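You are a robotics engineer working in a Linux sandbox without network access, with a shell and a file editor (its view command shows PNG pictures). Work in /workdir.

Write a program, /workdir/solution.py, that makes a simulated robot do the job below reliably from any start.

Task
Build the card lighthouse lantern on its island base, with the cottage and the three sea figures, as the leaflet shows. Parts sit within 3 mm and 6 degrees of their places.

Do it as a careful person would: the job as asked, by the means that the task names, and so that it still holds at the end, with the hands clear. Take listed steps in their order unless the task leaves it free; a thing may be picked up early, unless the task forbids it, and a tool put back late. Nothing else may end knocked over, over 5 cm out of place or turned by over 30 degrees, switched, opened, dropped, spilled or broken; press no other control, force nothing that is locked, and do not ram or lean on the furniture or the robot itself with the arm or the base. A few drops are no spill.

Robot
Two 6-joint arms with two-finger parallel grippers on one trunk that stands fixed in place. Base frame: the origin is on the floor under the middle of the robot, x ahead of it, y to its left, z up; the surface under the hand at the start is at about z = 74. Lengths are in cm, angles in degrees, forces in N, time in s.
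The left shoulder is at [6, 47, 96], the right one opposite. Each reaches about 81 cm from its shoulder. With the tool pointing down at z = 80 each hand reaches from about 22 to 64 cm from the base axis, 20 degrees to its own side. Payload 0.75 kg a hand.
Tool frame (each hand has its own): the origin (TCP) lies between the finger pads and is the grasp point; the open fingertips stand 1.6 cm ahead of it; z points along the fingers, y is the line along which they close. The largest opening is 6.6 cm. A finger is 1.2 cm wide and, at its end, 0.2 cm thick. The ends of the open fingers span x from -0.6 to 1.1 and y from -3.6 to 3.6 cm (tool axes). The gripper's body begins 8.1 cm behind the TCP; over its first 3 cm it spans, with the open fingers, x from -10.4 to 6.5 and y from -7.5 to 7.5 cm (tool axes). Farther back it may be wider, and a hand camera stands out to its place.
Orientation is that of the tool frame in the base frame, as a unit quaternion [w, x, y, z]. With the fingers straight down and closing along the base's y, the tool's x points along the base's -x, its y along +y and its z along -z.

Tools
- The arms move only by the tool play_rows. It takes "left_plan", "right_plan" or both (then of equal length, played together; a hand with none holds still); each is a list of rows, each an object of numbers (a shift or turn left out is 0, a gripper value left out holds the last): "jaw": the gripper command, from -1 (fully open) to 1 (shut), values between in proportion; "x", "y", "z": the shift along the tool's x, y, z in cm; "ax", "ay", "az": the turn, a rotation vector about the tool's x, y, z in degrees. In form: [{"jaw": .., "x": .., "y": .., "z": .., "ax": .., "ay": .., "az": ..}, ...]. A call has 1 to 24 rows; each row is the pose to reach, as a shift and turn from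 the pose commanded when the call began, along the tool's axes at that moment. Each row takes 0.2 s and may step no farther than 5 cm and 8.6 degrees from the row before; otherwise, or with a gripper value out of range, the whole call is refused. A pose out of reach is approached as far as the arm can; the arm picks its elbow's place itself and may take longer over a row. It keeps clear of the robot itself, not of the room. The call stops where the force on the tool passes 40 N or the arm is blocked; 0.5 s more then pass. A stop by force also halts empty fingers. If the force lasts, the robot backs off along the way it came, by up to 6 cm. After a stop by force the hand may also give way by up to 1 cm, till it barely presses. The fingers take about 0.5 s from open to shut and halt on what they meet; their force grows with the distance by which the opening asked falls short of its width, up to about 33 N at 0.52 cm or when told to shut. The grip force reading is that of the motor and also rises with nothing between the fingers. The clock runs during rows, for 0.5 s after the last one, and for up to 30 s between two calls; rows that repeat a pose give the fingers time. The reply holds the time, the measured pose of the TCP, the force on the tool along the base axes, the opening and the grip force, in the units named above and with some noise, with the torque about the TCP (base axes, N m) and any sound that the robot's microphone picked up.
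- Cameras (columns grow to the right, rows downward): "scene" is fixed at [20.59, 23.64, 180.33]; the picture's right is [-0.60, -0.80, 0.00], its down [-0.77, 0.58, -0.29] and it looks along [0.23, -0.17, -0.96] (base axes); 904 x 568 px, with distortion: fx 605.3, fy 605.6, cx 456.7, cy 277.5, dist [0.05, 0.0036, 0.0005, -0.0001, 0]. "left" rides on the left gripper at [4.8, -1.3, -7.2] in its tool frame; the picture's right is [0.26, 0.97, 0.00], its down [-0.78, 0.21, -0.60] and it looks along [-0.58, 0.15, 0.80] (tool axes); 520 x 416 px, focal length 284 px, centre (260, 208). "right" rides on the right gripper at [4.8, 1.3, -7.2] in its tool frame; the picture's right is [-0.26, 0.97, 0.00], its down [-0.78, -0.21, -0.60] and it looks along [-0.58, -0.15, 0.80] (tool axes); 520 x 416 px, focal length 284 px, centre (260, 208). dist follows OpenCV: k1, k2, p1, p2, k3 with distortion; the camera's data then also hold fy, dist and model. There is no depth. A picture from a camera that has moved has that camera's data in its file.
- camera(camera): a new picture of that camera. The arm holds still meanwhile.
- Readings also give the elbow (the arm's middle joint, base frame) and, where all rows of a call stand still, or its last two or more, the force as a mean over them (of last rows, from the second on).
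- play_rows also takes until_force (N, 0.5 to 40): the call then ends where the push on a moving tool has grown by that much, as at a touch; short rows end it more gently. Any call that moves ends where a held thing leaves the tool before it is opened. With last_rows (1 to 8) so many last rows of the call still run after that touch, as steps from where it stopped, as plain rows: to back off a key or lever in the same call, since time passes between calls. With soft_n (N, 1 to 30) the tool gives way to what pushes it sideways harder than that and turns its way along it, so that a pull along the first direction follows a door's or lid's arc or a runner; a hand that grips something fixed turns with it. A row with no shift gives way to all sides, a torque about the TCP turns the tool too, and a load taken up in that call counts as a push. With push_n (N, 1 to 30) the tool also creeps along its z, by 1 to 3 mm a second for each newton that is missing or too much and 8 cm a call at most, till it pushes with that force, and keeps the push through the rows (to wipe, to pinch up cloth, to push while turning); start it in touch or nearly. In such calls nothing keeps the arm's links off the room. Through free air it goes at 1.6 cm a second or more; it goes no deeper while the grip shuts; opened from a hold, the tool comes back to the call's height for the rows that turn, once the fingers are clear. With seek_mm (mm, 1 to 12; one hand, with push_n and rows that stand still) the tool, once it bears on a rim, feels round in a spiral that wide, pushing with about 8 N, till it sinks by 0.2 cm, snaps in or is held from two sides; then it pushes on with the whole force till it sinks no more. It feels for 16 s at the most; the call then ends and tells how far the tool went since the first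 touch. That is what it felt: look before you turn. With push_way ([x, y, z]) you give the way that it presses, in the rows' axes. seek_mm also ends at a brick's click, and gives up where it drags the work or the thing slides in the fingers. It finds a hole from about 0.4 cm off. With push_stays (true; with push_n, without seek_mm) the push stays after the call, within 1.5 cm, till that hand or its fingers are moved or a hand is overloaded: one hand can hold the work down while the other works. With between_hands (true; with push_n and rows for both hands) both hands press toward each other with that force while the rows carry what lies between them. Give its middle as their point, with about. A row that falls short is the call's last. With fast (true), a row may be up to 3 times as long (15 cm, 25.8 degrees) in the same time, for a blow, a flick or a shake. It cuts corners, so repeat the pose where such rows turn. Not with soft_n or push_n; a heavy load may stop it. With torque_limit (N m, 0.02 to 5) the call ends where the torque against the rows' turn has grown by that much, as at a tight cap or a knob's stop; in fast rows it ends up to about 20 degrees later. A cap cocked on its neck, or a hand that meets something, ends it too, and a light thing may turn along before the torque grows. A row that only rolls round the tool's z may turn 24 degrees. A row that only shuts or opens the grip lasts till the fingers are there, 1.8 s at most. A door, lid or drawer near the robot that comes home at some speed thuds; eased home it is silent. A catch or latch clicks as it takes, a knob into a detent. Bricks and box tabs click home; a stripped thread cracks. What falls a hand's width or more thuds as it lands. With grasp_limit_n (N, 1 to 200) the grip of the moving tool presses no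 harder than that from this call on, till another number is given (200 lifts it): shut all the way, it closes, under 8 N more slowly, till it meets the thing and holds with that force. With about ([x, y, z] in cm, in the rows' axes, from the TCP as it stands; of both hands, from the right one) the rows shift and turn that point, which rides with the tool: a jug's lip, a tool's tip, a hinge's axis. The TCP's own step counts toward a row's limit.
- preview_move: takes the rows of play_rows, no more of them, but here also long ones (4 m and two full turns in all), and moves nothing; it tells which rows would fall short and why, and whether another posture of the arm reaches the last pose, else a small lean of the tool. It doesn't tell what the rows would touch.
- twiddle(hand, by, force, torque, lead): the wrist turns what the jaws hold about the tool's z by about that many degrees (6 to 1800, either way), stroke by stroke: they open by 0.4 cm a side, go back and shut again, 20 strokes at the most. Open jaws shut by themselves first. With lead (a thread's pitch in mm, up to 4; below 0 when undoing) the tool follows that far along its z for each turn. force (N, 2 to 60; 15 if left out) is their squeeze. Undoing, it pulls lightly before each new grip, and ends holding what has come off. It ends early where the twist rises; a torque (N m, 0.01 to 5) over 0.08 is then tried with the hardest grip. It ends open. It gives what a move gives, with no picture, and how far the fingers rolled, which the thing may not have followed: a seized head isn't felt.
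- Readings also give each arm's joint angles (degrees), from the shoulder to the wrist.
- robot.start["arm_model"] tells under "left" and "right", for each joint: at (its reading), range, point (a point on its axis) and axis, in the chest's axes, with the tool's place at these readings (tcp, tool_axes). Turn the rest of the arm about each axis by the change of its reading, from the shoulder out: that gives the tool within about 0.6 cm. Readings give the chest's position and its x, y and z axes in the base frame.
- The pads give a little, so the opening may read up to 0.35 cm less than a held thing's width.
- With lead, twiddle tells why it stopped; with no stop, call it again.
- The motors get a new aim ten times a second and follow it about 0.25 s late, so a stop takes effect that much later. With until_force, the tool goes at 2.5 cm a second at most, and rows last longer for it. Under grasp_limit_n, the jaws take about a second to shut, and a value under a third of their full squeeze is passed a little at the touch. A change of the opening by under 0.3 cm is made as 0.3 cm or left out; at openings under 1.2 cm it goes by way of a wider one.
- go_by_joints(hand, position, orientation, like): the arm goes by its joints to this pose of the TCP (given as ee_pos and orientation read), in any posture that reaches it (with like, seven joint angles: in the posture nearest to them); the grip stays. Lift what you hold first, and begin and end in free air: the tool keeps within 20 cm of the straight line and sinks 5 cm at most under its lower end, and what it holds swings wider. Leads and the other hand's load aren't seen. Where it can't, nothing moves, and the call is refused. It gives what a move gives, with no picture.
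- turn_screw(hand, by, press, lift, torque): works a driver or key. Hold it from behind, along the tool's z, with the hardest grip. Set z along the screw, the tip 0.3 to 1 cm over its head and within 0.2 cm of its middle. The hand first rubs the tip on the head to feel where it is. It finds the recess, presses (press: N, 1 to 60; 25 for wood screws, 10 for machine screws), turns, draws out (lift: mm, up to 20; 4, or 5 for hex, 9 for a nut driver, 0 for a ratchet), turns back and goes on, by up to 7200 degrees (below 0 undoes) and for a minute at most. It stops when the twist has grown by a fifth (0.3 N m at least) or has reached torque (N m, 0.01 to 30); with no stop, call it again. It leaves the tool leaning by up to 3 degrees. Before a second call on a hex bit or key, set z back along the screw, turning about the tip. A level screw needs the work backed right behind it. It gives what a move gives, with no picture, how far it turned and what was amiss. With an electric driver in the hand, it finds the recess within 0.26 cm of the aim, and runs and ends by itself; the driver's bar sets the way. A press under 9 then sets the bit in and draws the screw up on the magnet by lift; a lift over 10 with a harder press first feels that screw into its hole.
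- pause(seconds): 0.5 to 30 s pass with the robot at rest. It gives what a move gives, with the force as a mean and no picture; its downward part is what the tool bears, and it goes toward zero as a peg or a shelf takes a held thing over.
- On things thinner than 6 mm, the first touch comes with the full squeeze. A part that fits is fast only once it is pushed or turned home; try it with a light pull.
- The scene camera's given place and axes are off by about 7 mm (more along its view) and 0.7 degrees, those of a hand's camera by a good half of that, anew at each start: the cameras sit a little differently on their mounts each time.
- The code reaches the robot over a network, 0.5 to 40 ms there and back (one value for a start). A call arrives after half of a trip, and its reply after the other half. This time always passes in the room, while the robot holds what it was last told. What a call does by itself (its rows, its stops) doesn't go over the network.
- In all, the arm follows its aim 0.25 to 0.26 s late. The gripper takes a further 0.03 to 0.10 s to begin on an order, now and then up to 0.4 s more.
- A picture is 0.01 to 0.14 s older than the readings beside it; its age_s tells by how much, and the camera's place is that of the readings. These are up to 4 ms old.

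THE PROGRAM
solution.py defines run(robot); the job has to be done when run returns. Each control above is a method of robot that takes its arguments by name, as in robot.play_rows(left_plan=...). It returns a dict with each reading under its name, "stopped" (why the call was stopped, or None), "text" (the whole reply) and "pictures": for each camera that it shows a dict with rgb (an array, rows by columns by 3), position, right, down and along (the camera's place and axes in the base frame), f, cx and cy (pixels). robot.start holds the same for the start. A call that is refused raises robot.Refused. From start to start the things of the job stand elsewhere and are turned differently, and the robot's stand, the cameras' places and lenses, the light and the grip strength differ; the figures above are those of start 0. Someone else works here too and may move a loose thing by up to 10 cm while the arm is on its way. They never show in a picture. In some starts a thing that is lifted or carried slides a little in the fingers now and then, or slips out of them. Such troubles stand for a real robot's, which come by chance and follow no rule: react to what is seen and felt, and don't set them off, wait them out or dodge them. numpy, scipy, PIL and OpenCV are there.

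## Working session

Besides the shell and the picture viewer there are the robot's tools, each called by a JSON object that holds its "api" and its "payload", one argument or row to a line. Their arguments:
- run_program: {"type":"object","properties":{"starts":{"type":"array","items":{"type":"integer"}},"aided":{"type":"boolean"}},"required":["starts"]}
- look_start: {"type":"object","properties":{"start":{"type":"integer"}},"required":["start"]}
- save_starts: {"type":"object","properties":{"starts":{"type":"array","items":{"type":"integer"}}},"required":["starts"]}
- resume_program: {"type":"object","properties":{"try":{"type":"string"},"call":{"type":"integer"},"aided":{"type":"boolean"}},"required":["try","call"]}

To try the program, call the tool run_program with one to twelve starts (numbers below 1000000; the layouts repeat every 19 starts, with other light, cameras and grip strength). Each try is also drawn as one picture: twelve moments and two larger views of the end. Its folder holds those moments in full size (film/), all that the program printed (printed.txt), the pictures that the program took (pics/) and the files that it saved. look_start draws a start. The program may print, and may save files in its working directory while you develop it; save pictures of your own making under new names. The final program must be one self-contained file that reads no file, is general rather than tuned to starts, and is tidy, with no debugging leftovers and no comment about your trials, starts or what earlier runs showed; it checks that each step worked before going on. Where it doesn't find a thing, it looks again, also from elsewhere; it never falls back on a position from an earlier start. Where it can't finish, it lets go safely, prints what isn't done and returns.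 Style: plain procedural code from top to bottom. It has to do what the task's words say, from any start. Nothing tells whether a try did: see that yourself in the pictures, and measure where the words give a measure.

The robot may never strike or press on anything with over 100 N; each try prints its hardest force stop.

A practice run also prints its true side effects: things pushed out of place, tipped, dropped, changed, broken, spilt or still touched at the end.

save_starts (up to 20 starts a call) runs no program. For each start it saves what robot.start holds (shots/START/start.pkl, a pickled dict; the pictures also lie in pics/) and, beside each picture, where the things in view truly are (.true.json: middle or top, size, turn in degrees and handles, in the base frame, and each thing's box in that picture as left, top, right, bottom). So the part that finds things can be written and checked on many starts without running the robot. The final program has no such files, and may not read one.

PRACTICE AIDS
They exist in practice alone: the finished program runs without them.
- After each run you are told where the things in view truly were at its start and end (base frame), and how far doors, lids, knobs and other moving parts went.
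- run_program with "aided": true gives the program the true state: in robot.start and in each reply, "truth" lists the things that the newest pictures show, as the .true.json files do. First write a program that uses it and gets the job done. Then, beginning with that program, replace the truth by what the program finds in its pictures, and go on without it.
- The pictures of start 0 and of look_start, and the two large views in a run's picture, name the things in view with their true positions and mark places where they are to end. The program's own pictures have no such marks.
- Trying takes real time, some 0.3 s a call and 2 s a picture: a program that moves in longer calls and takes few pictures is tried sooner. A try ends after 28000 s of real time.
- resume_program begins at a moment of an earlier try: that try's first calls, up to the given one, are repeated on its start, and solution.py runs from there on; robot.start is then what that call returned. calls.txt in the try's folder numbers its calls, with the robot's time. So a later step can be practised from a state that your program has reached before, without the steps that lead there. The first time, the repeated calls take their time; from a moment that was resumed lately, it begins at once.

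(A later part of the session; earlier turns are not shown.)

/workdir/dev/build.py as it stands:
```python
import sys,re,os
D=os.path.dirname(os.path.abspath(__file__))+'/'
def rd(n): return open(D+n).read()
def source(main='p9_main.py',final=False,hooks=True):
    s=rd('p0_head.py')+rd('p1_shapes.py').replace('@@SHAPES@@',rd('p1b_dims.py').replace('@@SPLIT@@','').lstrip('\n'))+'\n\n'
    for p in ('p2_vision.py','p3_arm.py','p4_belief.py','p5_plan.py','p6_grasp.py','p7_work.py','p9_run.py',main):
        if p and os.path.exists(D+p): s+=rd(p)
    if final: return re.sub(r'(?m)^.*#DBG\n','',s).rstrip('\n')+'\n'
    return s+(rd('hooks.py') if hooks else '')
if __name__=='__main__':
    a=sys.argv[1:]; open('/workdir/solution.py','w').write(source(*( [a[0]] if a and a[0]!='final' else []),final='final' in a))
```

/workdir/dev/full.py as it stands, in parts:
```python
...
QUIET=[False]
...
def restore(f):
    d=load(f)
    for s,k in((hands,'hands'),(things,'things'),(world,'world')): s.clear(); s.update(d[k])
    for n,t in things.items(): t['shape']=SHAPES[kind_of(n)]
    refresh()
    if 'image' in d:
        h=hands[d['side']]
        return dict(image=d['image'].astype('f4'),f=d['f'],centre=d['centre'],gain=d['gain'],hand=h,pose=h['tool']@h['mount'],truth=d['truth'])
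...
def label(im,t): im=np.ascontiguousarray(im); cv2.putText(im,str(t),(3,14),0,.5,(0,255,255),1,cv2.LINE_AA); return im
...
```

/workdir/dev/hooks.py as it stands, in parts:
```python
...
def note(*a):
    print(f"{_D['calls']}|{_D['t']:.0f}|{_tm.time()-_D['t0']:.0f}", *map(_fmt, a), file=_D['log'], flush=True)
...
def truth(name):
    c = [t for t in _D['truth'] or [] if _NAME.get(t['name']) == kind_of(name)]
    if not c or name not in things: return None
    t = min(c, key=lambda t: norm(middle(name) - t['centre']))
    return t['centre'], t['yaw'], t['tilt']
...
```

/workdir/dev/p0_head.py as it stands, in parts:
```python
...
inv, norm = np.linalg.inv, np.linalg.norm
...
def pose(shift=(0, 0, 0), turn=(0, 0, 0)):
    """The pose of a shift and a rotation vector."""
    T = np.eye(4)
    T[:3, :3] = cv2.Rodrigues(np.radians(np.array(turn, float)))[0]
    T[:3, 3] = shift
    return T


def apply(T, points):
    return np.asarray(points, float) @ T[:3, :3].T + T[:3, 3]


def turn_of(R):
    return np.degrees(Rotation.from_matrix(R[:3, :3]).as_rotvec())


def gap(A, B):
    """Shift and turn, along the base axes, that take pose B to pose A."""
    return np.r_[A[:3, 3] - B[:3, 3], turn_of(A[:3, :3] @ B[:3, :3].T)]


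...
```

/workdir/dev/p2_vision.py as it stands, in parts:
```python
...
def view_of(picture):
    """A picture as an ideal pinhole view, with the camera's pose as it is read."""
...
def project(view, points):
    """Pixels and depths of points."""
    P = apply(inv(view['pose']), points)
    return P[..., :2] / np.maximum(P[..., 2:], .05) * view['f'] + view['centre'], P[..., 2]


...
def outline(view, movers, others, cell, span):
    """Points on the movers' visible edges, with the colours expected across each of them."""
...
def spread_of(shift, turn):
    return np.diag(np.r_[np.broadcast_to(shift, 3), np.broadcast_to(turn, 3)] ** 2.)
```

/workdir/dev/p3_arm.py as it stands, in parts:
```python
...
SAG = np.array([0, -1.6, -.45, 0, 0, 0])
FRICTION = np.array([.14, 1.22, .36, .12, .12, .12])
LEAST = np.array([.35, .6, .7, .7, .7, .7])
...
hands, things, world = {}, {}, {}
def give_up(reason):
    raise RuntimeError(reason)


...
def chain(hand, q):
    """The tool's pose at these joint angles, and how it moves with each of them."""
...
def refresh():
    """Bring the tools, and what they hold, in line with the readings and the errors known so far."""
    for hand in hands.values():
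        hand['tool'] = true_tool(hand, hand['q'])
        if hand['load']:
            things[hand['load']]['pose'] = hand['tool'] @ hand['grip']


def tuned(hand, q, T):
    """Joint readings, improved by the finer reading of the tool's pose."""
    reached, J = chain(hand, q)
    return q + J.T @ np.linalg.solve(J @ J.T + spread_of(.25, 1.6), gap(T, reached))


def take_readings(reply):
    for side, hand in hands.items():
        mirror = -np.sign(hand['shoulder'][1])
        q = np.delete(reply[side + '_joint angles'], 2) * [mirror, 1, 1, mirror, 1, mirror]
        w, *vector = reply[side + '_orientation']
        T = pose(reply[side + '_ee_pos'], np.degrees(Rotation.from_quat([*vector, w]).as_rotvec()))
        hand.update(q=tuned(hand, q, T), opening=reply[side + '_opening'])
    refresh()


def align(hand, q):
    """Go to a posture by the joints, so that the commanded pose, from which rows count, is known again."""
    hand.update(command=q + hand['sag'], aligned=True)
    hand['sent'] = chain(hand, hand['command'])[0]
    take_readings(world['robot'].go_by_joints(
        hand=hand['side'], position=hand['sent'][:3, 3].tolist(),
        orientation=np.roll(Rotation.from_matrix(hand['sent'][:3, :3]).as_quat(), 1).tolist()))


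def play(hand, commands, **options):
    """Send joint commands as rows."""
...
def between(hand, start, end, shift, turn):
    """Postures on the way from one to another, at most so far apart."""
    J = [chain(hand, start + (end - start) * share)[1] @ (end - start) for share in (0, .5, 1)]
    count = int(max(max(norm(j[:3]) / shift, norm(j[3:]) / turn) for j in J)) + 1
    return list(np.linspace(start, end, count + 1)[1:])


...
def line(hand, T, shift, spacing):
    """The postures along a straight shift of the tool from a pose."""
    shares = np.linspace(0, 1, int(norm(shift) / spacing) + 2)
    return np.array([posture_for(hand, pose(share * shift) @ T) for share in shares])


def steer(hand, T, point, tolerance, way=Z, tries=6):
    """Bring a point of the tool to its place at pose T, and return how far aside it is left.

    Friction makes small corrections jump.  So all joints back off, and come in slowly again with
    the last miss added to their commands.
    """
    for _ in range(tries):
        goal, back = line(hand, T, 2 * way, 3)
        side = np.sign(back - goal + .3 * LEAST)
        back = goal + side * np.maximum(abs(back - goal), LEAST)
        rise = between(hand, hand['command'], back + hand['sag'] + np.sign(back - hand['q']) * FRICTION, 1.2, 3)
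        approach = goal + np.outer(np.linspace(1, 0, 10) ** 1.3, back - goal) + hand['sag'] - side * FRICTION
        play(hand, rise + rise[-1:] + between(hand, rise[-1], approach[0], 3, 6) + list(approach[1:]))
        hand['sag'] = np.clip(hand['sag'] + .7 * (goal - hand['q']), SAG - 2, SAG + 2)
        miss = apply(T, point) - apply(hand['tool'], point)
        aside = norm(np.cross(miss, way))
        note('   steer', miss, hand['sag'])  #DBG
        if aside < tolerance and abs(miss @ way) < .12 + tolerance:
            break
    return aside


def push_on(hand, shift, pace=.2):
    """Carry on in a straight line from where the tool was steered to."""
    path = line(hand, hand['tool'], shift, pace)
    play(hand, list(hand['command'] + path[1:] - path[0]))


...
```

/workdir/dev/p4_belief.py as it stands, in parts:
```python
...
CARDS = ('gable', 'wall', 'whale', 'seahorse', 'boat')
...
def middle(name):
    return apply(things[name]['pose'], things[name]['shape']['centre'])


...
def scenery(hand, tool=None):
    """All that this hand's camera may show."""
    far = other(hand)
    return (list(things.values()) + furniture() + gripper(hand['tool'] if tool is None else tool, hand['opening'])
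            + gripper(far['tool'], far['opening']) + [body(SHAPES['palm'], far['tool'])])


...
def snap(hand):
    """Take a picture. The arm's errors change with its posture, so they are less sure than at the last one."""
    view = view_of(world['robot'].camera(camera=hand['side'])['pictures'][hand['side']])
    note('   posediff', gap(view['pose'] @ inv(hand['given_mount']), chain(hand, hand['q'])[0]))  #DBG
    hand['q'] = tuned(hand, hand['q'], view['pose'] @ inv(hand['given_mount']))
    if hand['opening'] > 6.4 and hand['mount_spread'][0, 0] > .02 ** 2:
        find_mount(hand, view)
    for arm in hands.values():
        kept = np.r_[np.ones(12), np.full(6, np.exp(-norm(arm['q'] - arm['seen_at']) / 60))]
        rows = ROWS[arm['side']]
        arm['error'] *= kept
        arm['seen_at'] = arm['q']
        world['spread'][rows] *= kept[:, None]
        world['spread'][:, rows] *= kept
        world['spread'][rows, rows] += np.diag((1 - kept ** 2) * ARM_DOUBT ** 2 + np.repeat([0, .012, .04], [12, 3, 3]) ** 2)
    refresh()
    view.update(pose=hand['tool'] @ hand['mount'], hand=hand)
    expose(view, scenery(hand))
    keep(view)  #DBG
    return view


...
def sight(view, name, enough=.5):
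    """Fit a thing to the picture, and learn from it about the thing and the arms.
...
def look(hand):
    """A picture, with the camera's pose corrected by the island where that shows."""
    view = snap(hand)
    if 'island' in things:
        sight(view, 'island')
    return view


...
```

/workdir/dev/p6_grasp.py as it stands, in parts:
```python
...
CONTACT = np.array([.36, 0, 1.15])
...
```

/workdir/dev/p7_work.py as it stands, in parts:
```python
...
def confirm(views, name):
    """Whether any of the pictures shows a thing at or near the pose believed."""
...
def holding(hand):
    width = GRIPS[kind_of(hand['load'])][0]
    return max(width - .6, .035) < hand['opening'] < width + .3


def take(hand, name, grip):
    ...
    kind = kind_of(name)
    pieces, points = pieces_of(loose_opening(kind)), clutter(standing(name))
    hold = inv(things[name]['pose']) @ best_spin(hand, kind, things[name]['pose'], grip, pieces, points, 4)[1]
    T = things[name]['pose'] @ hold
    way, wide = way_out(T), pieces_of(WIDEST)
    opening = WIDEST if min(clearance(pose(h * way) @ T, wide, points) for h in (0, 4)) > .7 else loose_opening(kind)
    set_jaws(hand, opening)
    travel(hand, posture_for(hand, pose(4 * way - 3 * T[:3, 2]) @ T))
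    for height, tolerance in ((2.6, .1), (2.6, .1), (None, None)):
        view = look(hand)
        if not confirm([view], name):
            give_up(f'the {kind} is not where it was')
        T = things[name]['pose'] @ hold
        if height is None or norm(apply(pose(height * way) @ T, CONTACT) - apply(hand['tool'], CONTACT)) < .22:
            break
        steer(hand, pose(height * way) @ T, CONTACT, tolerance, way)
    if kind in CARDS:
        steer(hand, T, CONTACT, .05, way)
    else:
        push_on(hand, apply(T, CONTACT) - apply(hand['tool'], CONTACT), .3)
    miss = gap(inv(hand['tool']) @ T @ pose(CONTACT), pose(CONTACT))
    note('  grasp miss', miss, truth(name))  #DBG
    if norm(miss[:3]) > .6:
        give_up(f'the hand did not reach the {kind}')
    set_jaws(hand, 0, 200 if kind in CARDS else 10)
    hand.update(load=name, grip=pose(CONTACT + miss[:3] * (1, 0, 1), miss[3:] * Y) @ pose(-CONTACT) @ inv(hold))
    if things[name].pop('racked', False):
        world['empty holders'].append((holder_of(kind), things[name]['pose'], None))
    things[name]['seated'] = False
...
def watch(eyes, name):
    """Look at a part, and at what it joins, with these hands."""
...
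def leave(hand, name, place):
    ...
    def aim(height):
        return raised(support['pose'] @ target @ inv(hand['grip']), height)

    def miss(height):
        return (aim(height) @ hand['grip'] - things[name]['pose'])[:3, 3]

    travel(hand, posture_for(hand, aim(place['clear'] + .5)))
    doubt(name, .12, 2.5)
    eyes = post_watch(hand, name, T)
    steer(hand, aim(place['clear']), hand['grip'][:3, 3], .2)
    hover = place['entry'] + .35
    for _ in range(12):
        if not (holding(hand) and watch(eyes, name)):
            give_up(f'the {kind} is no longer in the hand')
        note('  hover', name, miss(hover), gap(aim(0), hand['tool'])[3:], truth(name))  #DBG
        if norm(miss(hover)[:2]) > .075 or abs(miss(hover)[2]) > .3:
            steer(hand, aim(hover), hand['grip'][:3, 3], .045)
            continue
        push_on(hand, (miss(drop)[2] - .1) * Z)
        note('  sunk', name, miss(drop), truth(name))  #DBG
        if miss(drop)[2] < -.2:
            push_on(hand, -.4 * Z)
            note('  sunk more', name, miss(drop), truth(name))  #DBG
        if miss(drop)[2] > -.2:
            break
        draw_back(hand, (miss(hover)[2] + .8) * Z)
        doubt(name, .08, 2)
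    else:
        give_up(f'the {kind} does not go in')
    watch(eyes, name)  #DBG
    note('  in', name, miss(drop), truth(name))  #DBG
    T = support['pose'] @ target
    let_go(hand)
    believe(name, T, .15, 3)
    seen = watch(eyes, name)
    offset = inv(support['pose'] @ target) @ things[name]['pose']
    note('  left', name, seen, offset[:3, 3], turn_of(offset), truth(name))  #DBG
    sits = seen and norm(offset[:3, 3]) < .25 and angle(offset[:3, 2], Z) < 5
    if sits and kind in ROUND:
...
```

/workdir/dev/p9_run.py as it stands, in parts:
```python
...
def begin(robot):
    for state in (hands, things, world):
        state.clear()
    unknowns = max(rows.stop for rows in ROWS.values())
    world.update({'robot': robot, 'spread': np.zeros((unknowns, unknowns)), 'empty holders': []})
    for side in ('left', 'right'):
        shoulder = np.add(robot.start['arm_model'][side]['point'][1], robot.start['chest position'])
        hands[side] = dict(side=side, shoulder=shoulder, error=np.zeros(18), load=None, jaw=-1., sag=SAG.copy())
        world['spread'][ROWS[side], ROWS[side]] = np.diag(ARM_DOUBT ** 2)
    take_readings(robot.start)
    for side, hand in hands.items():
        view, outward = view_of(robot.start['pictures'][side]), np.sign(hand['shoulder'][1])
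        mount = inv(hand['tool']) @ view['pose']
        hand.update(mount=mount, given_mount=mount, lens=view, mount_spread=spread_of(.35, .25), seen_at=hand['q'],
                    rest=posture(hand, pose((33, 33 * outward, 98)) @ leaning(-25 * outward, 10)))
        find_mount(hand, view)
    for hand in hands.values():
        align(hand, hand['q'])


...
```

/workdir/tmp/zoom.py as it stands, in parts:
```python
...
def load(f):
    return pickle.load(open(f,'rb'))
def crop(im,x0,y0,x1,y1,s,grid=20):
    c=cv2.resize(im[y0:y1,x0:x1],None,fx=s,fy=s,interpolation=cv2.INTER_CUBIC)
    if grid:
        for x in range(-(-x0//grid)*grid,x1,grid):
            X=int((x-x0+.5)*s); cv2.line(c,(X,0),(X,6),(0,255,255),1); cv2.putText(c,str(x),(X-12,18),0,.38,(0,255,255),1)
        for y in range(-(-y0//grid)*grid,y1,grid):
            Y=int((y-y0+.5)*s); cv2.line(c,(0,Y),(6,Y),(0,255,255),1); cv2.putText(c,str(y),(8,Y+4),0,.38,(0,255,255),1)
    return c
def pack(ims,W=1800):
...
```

```bash
cd /workdir; sed -n '/PLAN/,$p' runs/012_start14/log.txt | cut -c1-190 | head -120
```

```text
16|44|53 PLAN gable a 0.25 right 25.00 [54.15 -5.08 75.46]
17|46|54 travel right [6.45 43.03 62.58 25.93 71.05 87.31] 1
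19|52|57    posediff [-0.01 -0.11 0.00 -0.06 0.06 -0.04]
19|52|57 PIC 7 right [0.90 0.90 0.96]
19|52|57   sight right island 1.00 58 [0.68 -0.04 0.08 0.10 -0.28 -0.29] sd [0.34 0.29 0.26 0.35 0.36 0.39]
19|52|58   sight right gable a 0.87 69 [-0.05 0.00 0.22 0.38 -0.02 -0.49] sd [0.23 0.23 0.24 1.54 1.53 1.51]
20|55|60    steer [-0.02 0.10 0.10] [0.03 -1.68 -0.40 0.13 -0.01 0.10]
21|55|60    posediff [-0.05 -0.15 -0.01 -0.07 0.11 -0.09]
21|55|60 PIC 8 right [0.95 0.95 1.02]
21|55|60   sight right island 1.00 47 [0.02 -0.05 0.06 0.02 -0.02 -0.05] sd [0.10 0.07 0.21 0.32 0.32 0.17]
21|55|60   sight right gable a 0.88 98 [-0.00 -0.06 0.13 -0.15 0.67 -0.14] sd [0.04 0.05 0.16 0.62 0.43 0.45]
22|59|62    steer [-0.02 -0.03 0.03] [0.05 -1.71 -0.42 -0.01 0.06 0.09]
23|59|63    posediff [-0.03 -0.15 0.01 -0.11 0.09 -0.03]
23|59|63 PIC 9 right [0.97 0.98 1.05]
23|59|63   sight right island 1.00 46 [0.04 0.00 0.01 -0.00 -0.02 -0.01] sd [0.07 0.05 0.20 0.30 0.30 0.14]
23|59|63   sight right gable a 0.88 90 [0.01 -0.02 0.07 0.20 0.18 -0.07] sd [0.02 0.03 0.10 0.44 0.27 0.30]
24|62|65    steer [0.09 -0.02 -0.16] [0.04 -1.54 -0.53 -0.01 -0.06 0.18]
25|66|67    steer [-0.09 0.07 0.02] [0.03 -1.62 -0.35 0.19 -0.09 0.12]
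26|69|69    steer [-0.01 -0.07 -0.05] [-0.08 -1.62 -0.21 0.42 -0.16 -0.07]
27|73|71    steer [0.06 0.09 0.01] [0.07 -1.57 -0.41 0.10 -0.16 0.24]
28|77|74    steer [-0.05 -0.04 -0.02] [0.02 -1.57 -0.38 0.17 -0.08 0.11]
29|81|75    steer [-0.01 -0.01 0.05] [0.05 -1.63 -0.36 0.05 -0.08 0.05]
29|81|75   grasp miss [0.02 -0.01 -0.05 -0.03 -0.14 -0.23] ([60.5, -30.5, 78.5], -90.0, 90)
30|83|79   gripped gable a 0.08
31|85|83 travel right [47.28 55.13 44.44 -20.52 62.49 -126.98] 3
34|97|96   watch 2.31 [-1.79 14.33 9.07]
34|97|96 travel left [-29.61 44.97 68.57 -36.79 52.81 81.29] 1
36|103|103    steer [0.11 -0.05 0.04] [0.03 -1.46 -0.73 -0.05 0.18 0.26]
37|103|104    posediff [-0.14 -0.09 -0.01 -0.01 0.09 -0.00]
37|103|104 PIC 10 right [0.91 0.91 0.98]
37|103|104   sight right island 0.93 409 [-0.21 0.24 -0.18 0.26 -0.62 0.34] sd [0.21 0.17 0.13 0.34 0.33 0.37]
38|103|105    posediff [-0.13 -0.05 0.05 -0.07 0.05 0.04]
38|103|105 PIC 11 left [0.77 0.76 0.79]
38|103|106   sight left island 0.95 409 [0.11 0.04 -0.14 0.20 -0.31 0.10] sd [0.19 0.21 0.17 0.33 0.34 0.42]
38|103|106   sight right gable a 0.86 74 [0.09 0.01 0.08 0.50 0.47 -0.20] sd [0.28 0.28 0.17 3.54 3.54 3.54]
38|103|106   sight left gable a 0.80 131 [-0.05 -0.02 -0.09 -0.26 -0.68 0.01] sd [0.04 0.04 0.09 0.39 0.99 0.47]
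38|103|106   hover gable a [-0.08 0.26 -1.77] [-0.05 -0.78 0.29] ([55.0, -4.7, 82.2], 180.0, 90)
39|108|111    steer [0.09 0.09 0.19] [0.04 -1.61 -0.62 -0.11 -0.05 0.01]
40|112|115    steer [-0.15 0.02 -0.03] [0.03 -1.75 -0.36 0.10 -0.15 -0.10]
41|116|120    steer [0.03 0.05 -0.01] [0.09 -1.63 -0.56 -0.04 -0.05 0.19]
42|120|125    steer [0.11 -0.11 0.04] [0.06 -1.55 -0.74 -0.19 0.12 0.06]
43|124|129    steer [-0.02 -0.00 -0.06] [-0.02 -1.62 -0.57 0.02 -0.05 0.02]
44|124|130    posediff [-0.14 -0.08 0.01 0.01 0.10 -0.01]
44|124|130 PIC 12 right [1.04 1.03 1.11]
44|124|130   sight right island 0.90 390 [-0.01 -0.00 -0.02 -0.00 -0.17 0.02] sd [0.04 0.04 0.04 0.15 0.17 0.14]
45|124|131    posediff [-0.16 -0.03 0.03 -0.02 0.07 0.02]
45|124|131 PIC 13 left [0.74 0.73 0.76]
45|124|131   sight left island 0.96 419 [0.01 -0.02 0.02 -0.02 0.05 0.07] sd [0.03 0.03 0.03 0.12 0.12 0.12]
45|124|131   sight right gable a 0.79 66 [0.01 -0.01 0.00 -0.03 0.01 0.21] sd [0.02 0.02 0.03 0.34 0.48 0.43]
45|124|131   sight left gable a 0.81 118 [-0.01 -0.02 0.00 -0.13 -0.17 -0.00] sd [0.03 0.03 0.04 0.28 0.45 0.32]
45|124|131   hover gable a [0.09 0.06 -0.07] [0.44 0.04 -0.11] ([54.8, -4.5, 80.5], -180.0, 90)
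46|128|136    steer [-0.07 -0.05 -0.01] [0.09 -1.78 -0.19 -0.30 -0.19 0.33]
47|132|141    steer [0.03 0.09 0.05] [0.02 -1.70 -0.46 -0.01 -0.10 0.07]
48|136|146    steer [0.02 -0.09 0.02] [-0.01 -1.62 -0.67 0.03 0.15 -0.11]
49|140|151    steer [0.09 0.05 0.03] [0.06 -1.61 -0.63 -0.29 0.00 0.21]
50|144|155    steer [-0.10 0.10 -0.10] [0.01 -1.60 -0.61 0.09 -0.10 -0.06]
51|148|160    steer [0.11 -0.00 0.23] [0.08 -1.66 -0.72 -0.24 0.03 0.18]
52|148|160    posediff [-0.14 -0.09 -0.01 -0.02 0.13 -0.03]
52|148|160 PIC 14 right [0.95 0.95 1.01]
52|148|161   sight right island 0.94 405 [0.00 0.01 -0.01 0.07 -0.07 -0.00] sd [0.02 0.03 0.03 0.12 0.13 0.10]
53|148|161    posediff [-0.13 -0.04 0.04 -0.06 -0.03 0.07]
53|148|161 PIC 15 left [0.79 0.78 0.81]
53|148|162   sight left island 0.97 424 [-0.01 0.01 0.01 0.03 0.04 0.01] sd [0.03 0.03 0.03 0.10 0.10 0.10]
53|148|162   sight right gable a 0.82 68 [0.00 -0.00 0.01 0.05 0.07 0.03] sd [0.01 0.01 0.02 0.25 0.35 0.29]
53|148|162   sight left gable a 0.80 119 [-0.03 -0.01 -0.01 -0.05 -0.11 -0.04] sd [0.02 0.03 0.03 0.24 0.35 0.26]
53|148|162   hover gable a [0.24 0.08 0.25] [0.08 -0.59 -0.12] ([54.7, -4.5, 80.2], -180.0, 90)
54|153|167    steer [-0.05 -0.09 -0.14] [0.01 -1.77 -0.34 -0.13 -0.23 0.13]
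55|157|172    steer [-0.04 0.03 -0.04] [0.01 -1.56 -0.75 0.03 0.13 0.02]
56|161|176    steer [-0.03 -0.04 0.01] [-0.02 -1.69 -0.52 0.06 0.01 -0.03]
57|165|181    steer [0.05 -0.02 -0.05] [0.02 -1.55 -0.70 -0.11 0.11 0.00]
58|169|186    steer [0.06 -0.08 -0.05] [-0.04 -1.80 -0.10 -0.22 -0.41 0.15]
59|172|191    steer [-0.13 0.08 -0.03] [-0.02 -1.59 -0.56 0.08 0.04 0.04]
60|172|191    posediff [-0.16 -0.07 -0.04 -0.01 0.14 -0.05]
60|172|191 PIC 16 right [0.88 0.88 0.95]
60|172|191   sight right island 0.94 404 [-0.03 0.01 -0.03 -0.00 -0.09 0.04] sd [0.03 0.03 0.03 0.11 0.12 0.10]
61|172|192    posediff [-0.16 -0.06 0.05 -0.05 0.06 0.03]
61|172|192 PIC 17 left [0.81 0.80 0.84]
61|172|192   sight left island 0.96 426 [0.01 -0.02 0.01 -0.02 0.01 0.02] sd [0.03 0.03 0.03 0.10 0.10 0.10]
61|172|192   sight right gable a 0.79 66 [0.01 0.00 -0.00 0.06 0.04 -0.01] sd [0.01 0.01 0.02 0.20 0.28 0.24]
61|172|193   sight left gable a 0.83 131 [-0.02 -0.02 -0.01 -0.08 -0.15 -0.02] sd [0.02 0.03 0.03 0.21 0.29 0.23]
61|172|193   hover gable a [0.01 0.14 0.01] [0.17 0.23 -0.08] ([54.8, -4.6, 80.4], -180.0, 90)
62|177|197    steer [0.14 0.13 0.28] [0.01 -1.77 -0.48 -0.09 -0.21 0.11]
63|181|200    steer [-0.05 -0.04 -0.17] [-0.02 -1.50 -0.87 0.10 0.13 -0.15]
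64|185|203    steer [-0.02 -0.08 -0.06] [-0.05 -1.59 -0.61 0.08 0.01 -0.01]
65|189|207    steer [0.08 0.10 0.25] [0.00 -1.72 -0.62 -0.08 -0.05 0.09]
66|193|210    steer [0.02 0.07 0.16] [0.02 -1.74 -0.80 -0.03 0.08 0.08]
67|197|213    steer [-0.01 -0.04 -0.23] [0.01 -1.74 -0.47 -0.12 -0.26 0.17]
68|197|214    posediff [-0.15 -0.08 -0.02 0.00 0.08 0.03]
68|197|214 PIC 18 right [0.96 0.96 1.03]
68|197|214   sight right island 0.93 399 [0.00 -0.01 -0.00 0.02 -0.11 -0.02] sd [0.03 0.03 0.03 0.11 0.12 0.10]
69|197|214    posediff [-0.16 -0.03 0.04 -0.05 0.01 0.03]
69|197|214 PIC 19 left [0.78 0.77 0.80]
69|197|215   sight left island 0.96 428 [-0.01 0.02 -0.01 0.02 0.05 0.01] sd [0.03 0.03 0.03 0.09 0.10 0.09]
69|197|215   sight right gable a 0.80 67 [0.01 0.00 0.01 0.06 0.02 0.03] sd [0.01 0.01 0.02 0.18 0.25 0.21]
69|197|215   sight left gable a 0.88 154 [-0.02 -0.02 -0.02 -0.08 -0.11 -0.02] sd [0.02 0.03 0.03 0.19 0.26 0.21]
69|197|215   hover gable a [0.13 0.02 -0.19] [0.15 -0.24 0.10] ([54.8, -4.5, 80.6], 180.0, 90)
70|202|219    steer [-0.01 0.03 -0.04] [0.05 -1.60 -0.69 -0.16 -0.11 0.12]
71|202|219    posediff [-0.14 -0.09 -0.01 -0.01 0.09 0.01]
71|202|219 PIC 20 right [0.92 0.92 0.99]
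71|202|220   sight right island 0.91 385 [-0.01 -0.03 -0.01 -0.01 -0.04 -0.05] sd [0.02 0.03 0.03 0.11 0.11 0.10]
72|202|221    posediff [-0.17 -0.03 0.05 -0.04 0.03 0.05]
72|202|221 PIC 21 left [0.76 0.75 0.78]
72|202|221   sight left island 0.95 424 [0.01 0.01 0.01 -0.01 0.03 0.02] sd [0.03 0.03 0.03 0.09 0.09 0.09]
72|202|221   sight right gable a 0.81 66 [0.01 0.00 0.00 0.04 0.01 0.02] sd [0.01 0.01 0.02 0.16 0.22 0.19]
72|202|221   sight left gable a 0.88 135 [-0.02 -0.01 -0.02 -0.05 -0.12 -0.02] sd [0.02 0.03 0.03 0.18 0.24 0.20]
72|202|221   hover gable a [0.12 0.08 -0.01] [0.01 -0.15 0.07] ([54.8, -4.5, 80.4], -180.0, 90)
73|207|225    steer [-0.06 -0.04 -0.09] [0.08 -1.50 -0.79 -0.17 0.05 0.07]
74|211|228    steer [0.08 0.13 0.23] [0.12 -1.61 -0.81 -0.27 -0.06 0.22]
75|215|232    steer [0.00 -0.17 -0.13] [0.02 -1.42 -1.10 -0.10 0.30 -0.05]
76|219|235    steer [-0.06 0.13 0.03] [0.07 -1.51 -0.96 -0.06 0.13 0.03]
77|223|239    steer [-0.05 -0.17 -0.12] [0.09 -1.67 -0.47 -0.29 -0.07 0.24]
78|227|242    steer [0.02 0.06 -0.09] [0.13 -1.35 -0.97 -0.31 0.24 0.33]
79|227|243    posediff [-0.16 -0.06 -0.03 0.02 0.11 0.00]
79|227|243 PIC 22 right [0.96 0.96 1.03]
79|227|243   sight right island 0.93 403 [-0.04 0.01 -0.04 0.01 -0.05 -0.00] sd [0.02 0.02 0.02 0.10 0.11 0.09]
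80|227|244    posediff [-0.16 -0.04 0.04 -0.06 0.04 0.07]
80|227|244 PIC 23 left [0.82 0.80 0.84]
80|227|244   sight left island 0.97 429 [0.01 0.01 0.01 -0.01 -0.00 0.03] sd [0.03 0.03 0.03 0.09 0.09 0.09]
80|227|244   sight right gable a 0.78 67 [0.01 0.00 0.01 0.08 0.04 -0.01] sd [0.01 0.01 0.01 0.14 0.20 0.17]
80|227|244   sight left gable a 0.84 127 [0.04 -0.00 -0.11 -0.01 -0.06 -0.04] sd [0.02 0.03 0.03 0.17 0.22 0.19]
```

```bash
cd /workdir; cat > tmp/k5.py <<'E'
import sys; sys.path.insert(0,'/workdir/dev')
from full import *
def tool_of(r,h):
    q=r[h+'_orientation']; T=pose(r[h+'_ee_pos']); T[:3,:3]=Rotation.from_quat([*q[1:],q[0]]).as_matrix(); return T
for s in (0,1,2,14):
    r=load(f'shots/{s}/start.pkl')
    for h in('left','right'):
        M=inv(tool_of(r,h))@view_of(r['pictures'][h])['pose']; print(s,h,M[:3,3],turn_of(M),r['pictures'][h]['position'],r['pictures'][h].get('age_s'))
for f in sorted(glob.glob('runs/005_start14/[pc][01]*.pkl')):
    d=load(f); r=[v for v in d.values() if isinstance(v,dict) and 'left_ee_pos' in v][0]
    V=view_of(d['pic'])['pose']; M=min((inv(tool_of(r,h))@V for h in('left','right')),key=lambda M:norm(M[:3,3])); print(f[-8:],M[:3,3],turn_of(M))
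E
python tmp/k5.py; grep posediff runs/012_start14/log.txt | head -7
```

```text
0 left [ 4.82 -1.4  -7.39] [-31.23 -23.93  72.46] [ 28.53  10.65 110.83] 0.071
0 right [ 4.77  1.3  -7.12] [-25.55 -33.36 100.83] [ 28.44 -11.06 110.84] 0.079
1 left [ 4.78 -1.19 -7.35] [-31.11 -23.79  72.46] [ 28.25  11.61 108.92] 0.035
1 right [ 4.91  1.32 -7.12] [-25.61 -33.3  100.7 ] [ 26.64 -14.77 114.7 ] 0.044
2 left [ 4.86 -1.22 -7.32] [-31.21 -23.83  72.44] [ 34.6   12.77 103.59] 0.03
2 right [ 4.87  1.29 -7.13] [-25.59 -33.31 100.85] [ 28.06 -11.77 109.72] 0.021
14 left [ 4.88 -1.2  -7.37] [-31.16 -23.87  72.43] [ 28.19  11.49 111.22] 0.022
14 right [ 4.85  1.24 -7.11] [-25.59 -33.26 100.8 ] [ 29.99 -21.93 110.64] 0.048
/c0a.pkl [ 4.9   1.32 -7.12] [-25.64 -33.28 100.83]
/c0b.pkl [ 4.9   1.35 -7.12] [-25.58 -33.32 100.8 ]
/c0c.pkl [ 4.91  1.34 -7.15] [-25.73 -33.25 100.82]
/c0d.pkl [ 4.94  1.31 -7.15] [-25.72 -33.35 100.76]
/c0e.pkl [ 4.79 -1.34 -7.39] [-31.23 -23.91  72.39]
/c0f.pkl [ 4.8  -1.34 -7.39] [-31.22 -23.91  72.38]
/c1a.pkl [ 4.89  1.31 -7.12] [-25.73 -33.24 100.78]
/c1b.pkl [ 4.88  1.34 -7.13] [-25.75 -33.3  100.79]
/c1c.pkl [ 4.88  1.36 -7.14] [-25.72 -33.35 100.77]
/c1d.pkl [ 4.9   1.33 -7.11] [-25.74 -33.41 100.79]
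/c1e.pkl [ 4.77 -1.3  -7.38] [-31.12 -23.99  72.41]
/c1f.pkl [ 4.78 -1.3  -7.37] [-31.21 -24.02  72.44]
/p0a.pkl [ 4.92 -1.27 -7.37] [-31.1  -23.97  72.25]
/p0b.pkl [ 4.94 -1.29 -7.35] [-31.14 -24.01  72.36]
/p0c.pkl [ 4.91 -1.29 -7.34] [-31.23 -24.    72.37]
/p0d.pkl [ 4.94  1.32 -7.21] [-25.67 -33.29 100.82]
/p0e.pkl [ 4.93  1.32 -7.2 ] [-25.67 -33.29 100.83]
/p0f.pkl [ 4.94  1.32 -7.21] [-25.68 -33.27 100.85]
/p1a.pkl [ 4.91 -1.25 -7.35] [-31.13 -24.04  72.38]
/p1b.pkl [ 4.93 -1.25 -7.34] [-31.12 -23.89  72.37]
/p1c.pkl [ 4.93 -1.24 -7.33] [-31.08 -24.01  72.36]
/p1d.pkl [ 4.95  1.37 -7.19] [-25.61 -33.37 100.78]
/p1e.pkl [ 4.96  1.37 -7.19] [-25.61 -33.36 100.79]
/p1f.pkl [ 4.97  1.34 -7.19] [-25.78 -33.32 100.8 ]
5|5|3    posediff [-0.07 -0.03 -0.01 -0.01 0.06 0.12]
7|22|26    posediff [-0.13 -0.00 0.00 -0.05 -0.03 0.05]
9|25|29    posediff [-0.05 -0.05 0.01 -0.07 -0.00 0.10]
11|34|41    posediff [-0.01 -0.06 -0.02 0.01 -0.01 -0.00]
14|38|44    posediff [-0.07 -0.02 0.00 -0.02 0.01 0.03]
16|44|51    posediff [-0.09 -0.02 -0.01 0.03 0.07 -0.05]
19|52|57    posediff [-0.01 -0.11 0.00 -0.06 0.06 -0.04]
```

```bash
cd /workdir; python - <<'E'
s=open('dev/p4_belief.py').read()
s=s.replace('''    note('   posediff', gap(view['pose'] @ inv(hand['given_mount']), chain(hand, hand['q'])[0]))  #DBG
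    hand['q'] = tuned(hand, hand['q'], view['pose'] @ inv(hand['given_mount']))
''','')
open('dev/p4_belief.py','w').write(s)
s=open('dev/p9_run.py').read()
s=s.replace("given_mount=mount, ","")
open('dev/p9_run.py','w').write(s)
s=open('dev/p3_arm.py').read()
a=s.index("def tuned("); b=s.index("def align(")
s=s[:a]+'''def take_readings(reply):
    """The joint angles as read, improved by the finer reading of the tool's pose."""
    for side, hand in hands.items():
        mirror = -np.sign(hand['shoulder'][1])
        q = np.delete(reply[side + '_joint angles'], 2) * [mirror, 1, 1, mirror, 1, mirror]
        w, *vector = reply[side + '_orientation']
        T = pose(reply[side + '_ee_pos'], np.degrees(Rotation.from_quat([*vector, w]).as_rotvec()))
        reached, J = chain(hand, q)
        q += J.T @ np.linalg.solve(J @ J.T + spread_of(.25, 1.6), gap(T, reached))
        hand.update(q=q, opening=reply[side + '_opening'])
    refresh()


'''+s[b:]
a=s.index("def steer("); b=s.index("def push_on(")
s=s[:a]+'''def astray(hand, T, focus):
    """The way, along its own axes, that a frame on the tool has yet to go until the tool is at pose T."""
    return (inv(hand['tool'] @ focus) @ T @ focus)[:3, 3]


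def steer(hand, T, focus, tolerance, way=Z):
    """Bring the tool to a pose, within a tolerance along the axes of a frame on it. Returns whether it got there.

    Friction makes small corrections jump.  So all joints back off, and come in slowly again with
    a share of the last miss added to their commands.
    """
    goal, back = line(hand, T, 1.5 * way, 3)
    side = np.sign(back - goal + .3 * LEAST)
    back = goal + side * np.maximum(abs(back - goal), LEAST)
    for gain in (.7, .5, .4, .3, .3, .3, .3, .3):
        rise = between(hand, hand['command'], back + hand['sag'] + np.sign(back - hand['q']) * FRICTION, 1.5, 3)
        approach = goal + np.outer(np.linspace(1, 0, 8) ** 1.3, back - goal) + hand['sag'] - side * FRICTION
        play(hand, rise + between(hand, rise[-1], approach[0], 4, 7) + list(approach[1:]))
        hand['sag'] = np.clip(hand['sag'] + gain * (goal - hand['q']), SAG - 2, SAG + 2)
        note('   steer', astray(hand, T, focus), goal - hand['q'])  #DBG
        if norm(astray(hand, T, focus) / tolerance) < 1:
            return True
    return False


'''+s[b:]
open('dev/p3_arm.py','w').write(s)

s=open('dev/p7_work.py').read()
a=s.index("    for height, tolerance in ((2.6"); b=s.index("    miss = gap(inv(hand['tool']) @ T")
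s=s[:a]+'''    focus = inv(hold) @ pose(apply(hold, CONTACT))
    for attempt in range(3):
        if not confirm([look(hand)], name):
            give_up(f'the {kind} is not where it was')
        T = things[name]['pose'] @ hold
        if attempt and norm(astray(hand, pose(2.6 * way) @ T, focus)) < (.6 if kind in CARDS else .3):
            break
        steer(hand, pose(2.6 * way) @ T, focus, .4 if kind in CARDS else .22, way)
    if kind in CARDS:
        steer(hand, T, focus, (.08, .25, .25), way)
    else:
        push_on(hand, apply(T, CONTACT) - apply(hand['tool'], CONTACT), .35)
'''+s[b:]
a=s.index("    steer(hand, aim(place['clear']), hand['grip']"); b=s.index("        push_on(hand, (miss(drop)")
s=s[:a]+'''    steer(hand, aim(place['clear']), hand['grip'], .5)
    hover, tolerance = place['entry'] + .35, np.array((.06, .12, .3) if kind in CARDS else (.085, .085, .3))
    for attempt in range(7):
        if not (holding(hand) and watch(eyes, name)):
            give_up(f'the {kind} is no longer in the hand')
        note('  seen', name, astray(hand, aim(hover), hand['grip']), gap(aim(0), hand['tool'])[3:], truth(name))  #DBG
        if norm(astray(hand, aim(hover), hand['grip']) / tolerance) > 1:
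            if not steer(hand, aim(hover), hand['grip'], tolerance) or not attempt:
                continue
        note('  hover', name, astray(hand, aim(hover), hand['grip']))  #DBG
'''+s[b:]
s=s.replace("note('  sunk', name, miss(drop), truth(name))","note('  sunk', name, astray(hand, aim(drop), hand['grip']))").replace("note('  sunk more', name, miss(drop), truth(name))","note('  sunk more', name, astray(hand, aim(drop), hand['grip']))")
s=s.replace("note('  in', name, miss(drop), truth(name))","note('  in', name, astray(hand, aim(drop), hand['grip']), truth(name))")
open('dev/p7_work.py','w').write(s)
E
python dev/build.py; cat > tmp/lg.sh <<'E'
#!/bin/bash
# lg.sh run [pattern-to-start]  : compact log
f=$(ls -d /workdir/runs/$(printf %03d $1)_*)/log.txt
sed -n "/${2:-PLAN}/,\$p" $f | grep -v -E "${3:- sight | PIC |travel|identify|steer}" | cut -c1-170
E
chmod +x tmp/lg.sh
```

```text
(no output)
```

{"api": "run_program", "payload": {
  "starts": [14],
  "aided": true
}}

```text
start 14: the program crashed; ended at 353 s after 163 calls; force stops 0; side effects: none; picture: runs/013_start14/film.png
truly, at the start (base frame, cm): widest tower drum middle [60.1, 16.2, 76.5], turned 164.0 degrees; wide tower drum middle [54.5, 39.8, 75.6], turned 10.0 degrees; medium tower drum middle [41.5, 37.1, 75.6], turned 4.0 degrees; narrow tower drum middle [40.5, 6.6, 76.5], turned 151.0 degrees; narrowest tower drum middle [71.8, 30.3, 75.6], turned 115.0 degrees; tower gallery middle [31.6, 37.3, 75.0], turned -112.0 degrees; battery tea light middle [53.0, 15.9, 76.4], turned -40.0 degrees; lantern glazing middle [52.8, 24.7, 76.9], turned 101.0 degrees; lantern dome middle [43.2, 19.7, 76.8], turned -100.0 degrees; cottage gable middle [60.5, -21.0,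 78.5], turned -90.0 degrees; cottage gable middle [60.5, -30.5, 78.5], turned -90.0 degrees; cottage wall middle [53.0, -20.4, 76.9], turned -90.0 degrees; cottage wall middle [53.0, -30.4, 76.9], turned -90.0 degrees; cottage roof middle [35.9, -10.5, 77.4], turned -120.0 degrees; whale figure middle [45.0, -21.1, 77.2], turned -90.0 degrees; seahorse figure middle [45.0, -30.5, 78.1], turned -90.0 degrees
truly, at the end (base frame, cm): widest tower drum middle [60.1, 16.2, 76.5], turned 164.0 degrees; wide tower drum middle [54.5, 39.8, 75.6], turned 10.0 degrees; medium tower drum middle [41.5, 37.1, 75.6], turned 4.0 degrees; narrow tower drum middle [40.5, 6.6, 76.5], turned 151.0 degrees; narrowest tower drum middle [71.8, 30.3, 75.6], turned 115.0 degrees; tower gallery middle [31.6, 37.3, 75.0], turned -112.0 degrees; battery tea light middle [53.0, 15.9, 76.4], turned -40.0 degrees; lantern glazing middle [52.8, 24.7, 76.9], turned 101.0 degrees; lantern dome middle [43.2, 19.7, 76.8], turned -100.0 degrees; cottage gable middle [54.9, -9.7, 77.1], turned -178.0 degrees; cottage gable middle [54.9, -3.7, 77.0], turned 179.0 degrees; cottage wall middle [52.2, -6.9, 78.6], turned 92.0 degrees; cottage wall middle [56.7, -4.3, 80.1], turned -1.0 degrees; cottage roof middle [35.9, -10.5, 77.4], turned -120.0 degrees; whale figure middle [45.0, -21.1, 77.2], turned -90.0 degrees; seahorse figure middle [45.0, -30.5, 78.1], turned -90.0 degrees
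Traceback (most recent call last):
  File "solution.py", line 1638, in run
    _run(_Spy(robot))
    ~~~~^^^^^^^^^^^^^
  File "solution.py", line 1600, in run
    fit_part(name)
    ~~~~~~~~^^^^^^
  File "solution.py", line 1552, in fit_part
    take(hand, name, grip)
    ~~~~^^^^^^^^^^^^^^^^^^
  File "solution.py", line 1409, in take
    give_up(f'the {kind} is not where it was')
    ~~~~~~~^^^^^^^^^^^^^^^^^^^^^^^^^^^^^^^^^^^
  File "solution.py", line 597, in give_up
    raise RuntimeError(reason)
RuntimeError: the wall is not where it was
```

```bash
cd /workdir; tmp/lg.sh 13; grep -c steer runs/013_start14/log.txt; grep PIC runs/013_start14/log.txt | tail -1
```

```text
16|52|61 PLAN gable a 0.26 right 25.00 [54.25 -5.01 75.46]
22|65|68   grasp miss [-0.03 -0.06 0.01 0.33 -0.13 0.22] ([60.5, -30.5, 78.5], -90.0, 90)
23|68|71   gripped gable a 0.08
27|81|85   watch 2.33 [-1.79 14.33 9.07]
31|86|93   seen gable a [-0.19 -0.00 -1.58] [0.12 -0.65 0.66] ([54.9, -4.7, 82.0], 180.0, 90)
35|94|101   seen gable a [0.01 0.01 -0.05] [-0.11 0.01 0.11] ([54.9, -4.5, 80.5], -180.0, 90)
35|94|101   hover gable a [0.01 0.01 -0.05]
36|96|104   sunk gable a [-0.04 -0.08 -0.03]
38|96|106   in gable a [-0.02 -0.06 -0.04] ([54.9, -4.5, 79.1], -180.0, 90)
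43|103|112   left gable a True [0.04 0.05 0.02] [-0.19 -0.11 0.09] ([54.9, -4.5, 79.1], -180.0, 90)
43|103|112 PLAN gable b 0.07 right 15.00 [54.18 -10.53 75.46]
55|135|128   grasp miss [-0.01 0.01 0.08 0.01 -0.06 -0.24] ([60.5, -21.0, 78.5], -90.0, 90)
56|137|131   gripped gable b 0.08
60|151|144   watch 2.51 [-1.79 14.33 9.07]
64|155|150   seen gable b [0.13 -0.03 -1.59] [-0.98 0.04 0.31] ([54.9, -9.9, 82.0], 180.0, 89)
69|164|158   seen gable b [0.10 0.03 0.05] [0.04 -0.10 0.13] ([54.8, -9.9, 80.4], -180.0, 90)
72|174|166   hover gable b [0.04 -0.05 0.14]
73|175|168   sunk gable b [0.00 -0.06 -0.15]
75|175|170   in gable b [-0.02 -0.05 -0.14] ([54.9, -10.0, 79.2], -180.0, 90)
80|182|176   left gable b True [-0.00 0.00 0.02] [-0.37 0.19 0.05] ([54.9, -10.0, 79.1], -180.0, 90)
80|182|176 PLAN wall a 0.93 right 35.00 [56.21 -7.80 76.46]
93|214|191   grasp miss [0.06 0.05 -0.06 -0.20 0.12 0.18] ([53.0, -30.4, 76.9], -90.0, 90)
94|216|194   gripped wall a 0.08
98|228|206   watch 2.22 [-13.30 5.62 9.07]
102|234|215   seen wall a [-0.28 -0.06 -1.51] [0.93 -1.22 -0.57] ([56.7, -7.2, 84.8], 91.0, 91)
106|241|223   seen wall a [0.04 0.00 -0.25] [0.01 0.19 -0.24] ([56.9, -7.2, 83.6], 90.0, 89)
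108|248|229   hover wall a [-0.04 0.03 0.07]
109|253|238   sunk wall a [0.05 -0.07 -0.02]
111|253|240   in wall a [0.07 -0.08 -0.03] ([57.0, -7.2, 79.2], 90.0, 90)
116|260|248   left wall a True [-0.03 0.08 0.01] [0.37 -0.92 -0.94] ([57.0, -7.2, 78.5], 90.0, 90)
116|260|248 PLAN wall b 0.28 right 20.00 [52.21 -7.75 76.46]
124|278|257   grasp miss [0.02 -0.01 0.16 0.28 0.04 0.09] ([53.0, -20.4, 76.9], -90.0, 90)
125|280|261   gripped wall b 0.08
129|293|274   watch 2.52 [-11.40 8.87 9.07]
133|297|280   seen wall b [-0.13 -0.01 -1.74] [-0.08 -0.35 -0.89] ([52.8, -7.2, 85.0], 90.0, 91)
138|307|291   seen wall b [0.20 0.01 0.02] [-0.65 -0.32 1.20] ([52.9, -7.0, 83.5], 90.0, 91)
142|320|301   hover wall b [-0.04 0.04 0.01]
144|326|315   sunk wall b [0.31 0.61 -1.59]
145|327|318   sunk more wall b [0.40 0.83 -1.53]
148|330|326   seen wall b [0.51 0.81 -0.80] [-2.68 0.58 0.43] ([53.2, -6.3, 84.3], 90.0, 89)
149|333|329   hover wall b [0.04 0.03 -0.20]
151|340|340   sunk wall b [0.14 0.20 -0.17]
153|340|342   in wall b [0.12 0.22 -0.21] ([52.8, -6.8, 78.8], 91.0, 89)
158|346|354   left wall b True [-0.04 -0.21 -0.31] [-3.39 12.54 0.31] ([52.2, -6.9, 78.6], 92.0, 67)
158|346|355 PLAN wall b 0.48 right 20.00 [52.21 -7.75 76.46]
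163|353|359 END
45
163|353|359 PIC 50 right [0.87 0.89 0.94]
```

```bash
cd /workdir; grep -E "PIC|seen|hover|sunk|left wall" runs/013_start14/log.txt | tail -32 | cut -c1-60 | tr '\n' ';'; cat > tmp/crop.py <<'E'
import sys; sys.path.insert(0,'/workdir/dev')
from full import *
# crop.py run name half scale ns... : crops around a thing; scale<0 -> with overlay
d=glob.glob(f'/workdir/runs/{int(sys.argv[1]):03d}_*')[0]; ns=[]; name=sys.argv[2]; half=float(sys.argv[3]); W=int(sys.argv[4]); QUIET[0]=True
for a in sys.argv[5:]: ns+=list(range(int(a.split('-')[0]),int(a.split('-')[-1])+1))
ims=[]
for n in ns:
    v=restore(f'{d}/s{n:03d}.pk')
    P=middle(name) if name in things else apply(things['island']['pose'],eval(name))
    c,z=project(v,P); r=half*v['f']/z; s=abs(W)/2/r
    im=v['image'][:,:,::-1].astype('u1')
    M=np.array([[s,0,abs(W)/2-s*c[0]],[0,s,abs(W)/2-s*c[1]]]); out=cv2.warpAffine(im,M,(abs(W),abs(W)),flags=cv2.INTER_CUBIC)
    if W<0:
        sight(v,'island'); B=scenery(v['hand']); mv=[b for b in B if b['name'] and b['name']!='island']
        for b in mv:
            if norm(middle(b['name'])-P)<half*2:
                for p in outline(v,[b],[o for o in B if o is not b],2,np.array([-.3,.3]))[1]: cv2.circle(out,tuple(int(x) for x in M@[*p,1]),1,(0,255,0) if b['name']==name else (0,0,255),-1)
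    ims.append(label(out[::-1,::-1],f"{n} {v['hand']['side'][0]}"))
cv2.imwrite('/workdir/tmp/a.png',pack(ims,1600))
E
export OMP_NUM_THREADS=1 OPENBLAS_NUM_THREADS=1; python tmp/crop.py 13 "(2.4,-5.2,6)" 6 400 34-37 40-47
```

```text
116|260|247 PIC 36 left [0.76 0.75 0.79];116|260|248   sight left wall a 0.67 46 [0.00 -0.07 -0.01 -0;116|260|248   left wall a True [-0.03 0.08 0.01] [0.37 -0.92;120|269|252 PIC 37 right [0.99 1.00 1.07];122|272|254 PIC 38 right [0.93 0.92 0.99];132|297|278 PIC 39 right [0.94 0.95 1.02];133|297|279 PIC 40 left [0.80 0.79 0.84];133|297|280   sight left wall b 0.58 73 [-0.09 0.00 -0.36 0.;133|297|280   seen wall b [-0.13 -0.01 -1.74] [-0.08 -0.35 -;137|307|289 PIC 41 right [0.99 0.99 1.07];138|307|290 PIC 42 left [0.79 0.79 0.83];138|307|291   sight left wall b 0.59 64 [0.23 -0.02 0.09 0.7;138|307|291   seen wall b [0.20 0.01 0.02] [-0.65 -0.32 1.20;142|320|301   hover wall b [-0.04 0.04 0.01];144|326|315   sunk wall b [0.31 0.61 -1.59];145|327|318   sunk more wall b [0.40 0.83 -1.53];147|330|324 PIC 43 right [0.96 0.95 1.03];148|330|325 PIC 44 left [0.81 0.80 0.84];148|330|326   sight left wall b 0.51 68 [0.07 0.06 0.13 0.90;148|330|326   seen wall b [0.51 0.81 -0.80] [-2.68 0.58 0.43;149|333|329   hover wall b [0.04 0.03 -0.20];151|340|340   sunk wall b [0.14 0.20 -0.17];152|340|340 PIC 45 right [1.00 1.01 1.05];153|340|341 PIC 46 left [0.83 0.83 0.87];153|340|342   sight left wall b 0.45 48 [-0.06 0.11 -0.03 0.;153|340|342   sight left wall b 0.44 50 [-0.12 0.16 0.01 -0.;157|346|353 PIC 47 right [1.04 1.05 1.13];158|346|353 PIC 48 left [0.84 0.83 0.88];158|346|354   sight left wall b 0.51 80 [-0.43 0.12 -0.24 3.;158|346|354   left wall b True [-0.04 -0.21 -0.31] [-3.39 12;161|350|356 PIC 49 right [1.00 1.02 1.10];163|353|359 PIC 50 right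 [0.87 0.89 0.94];
```

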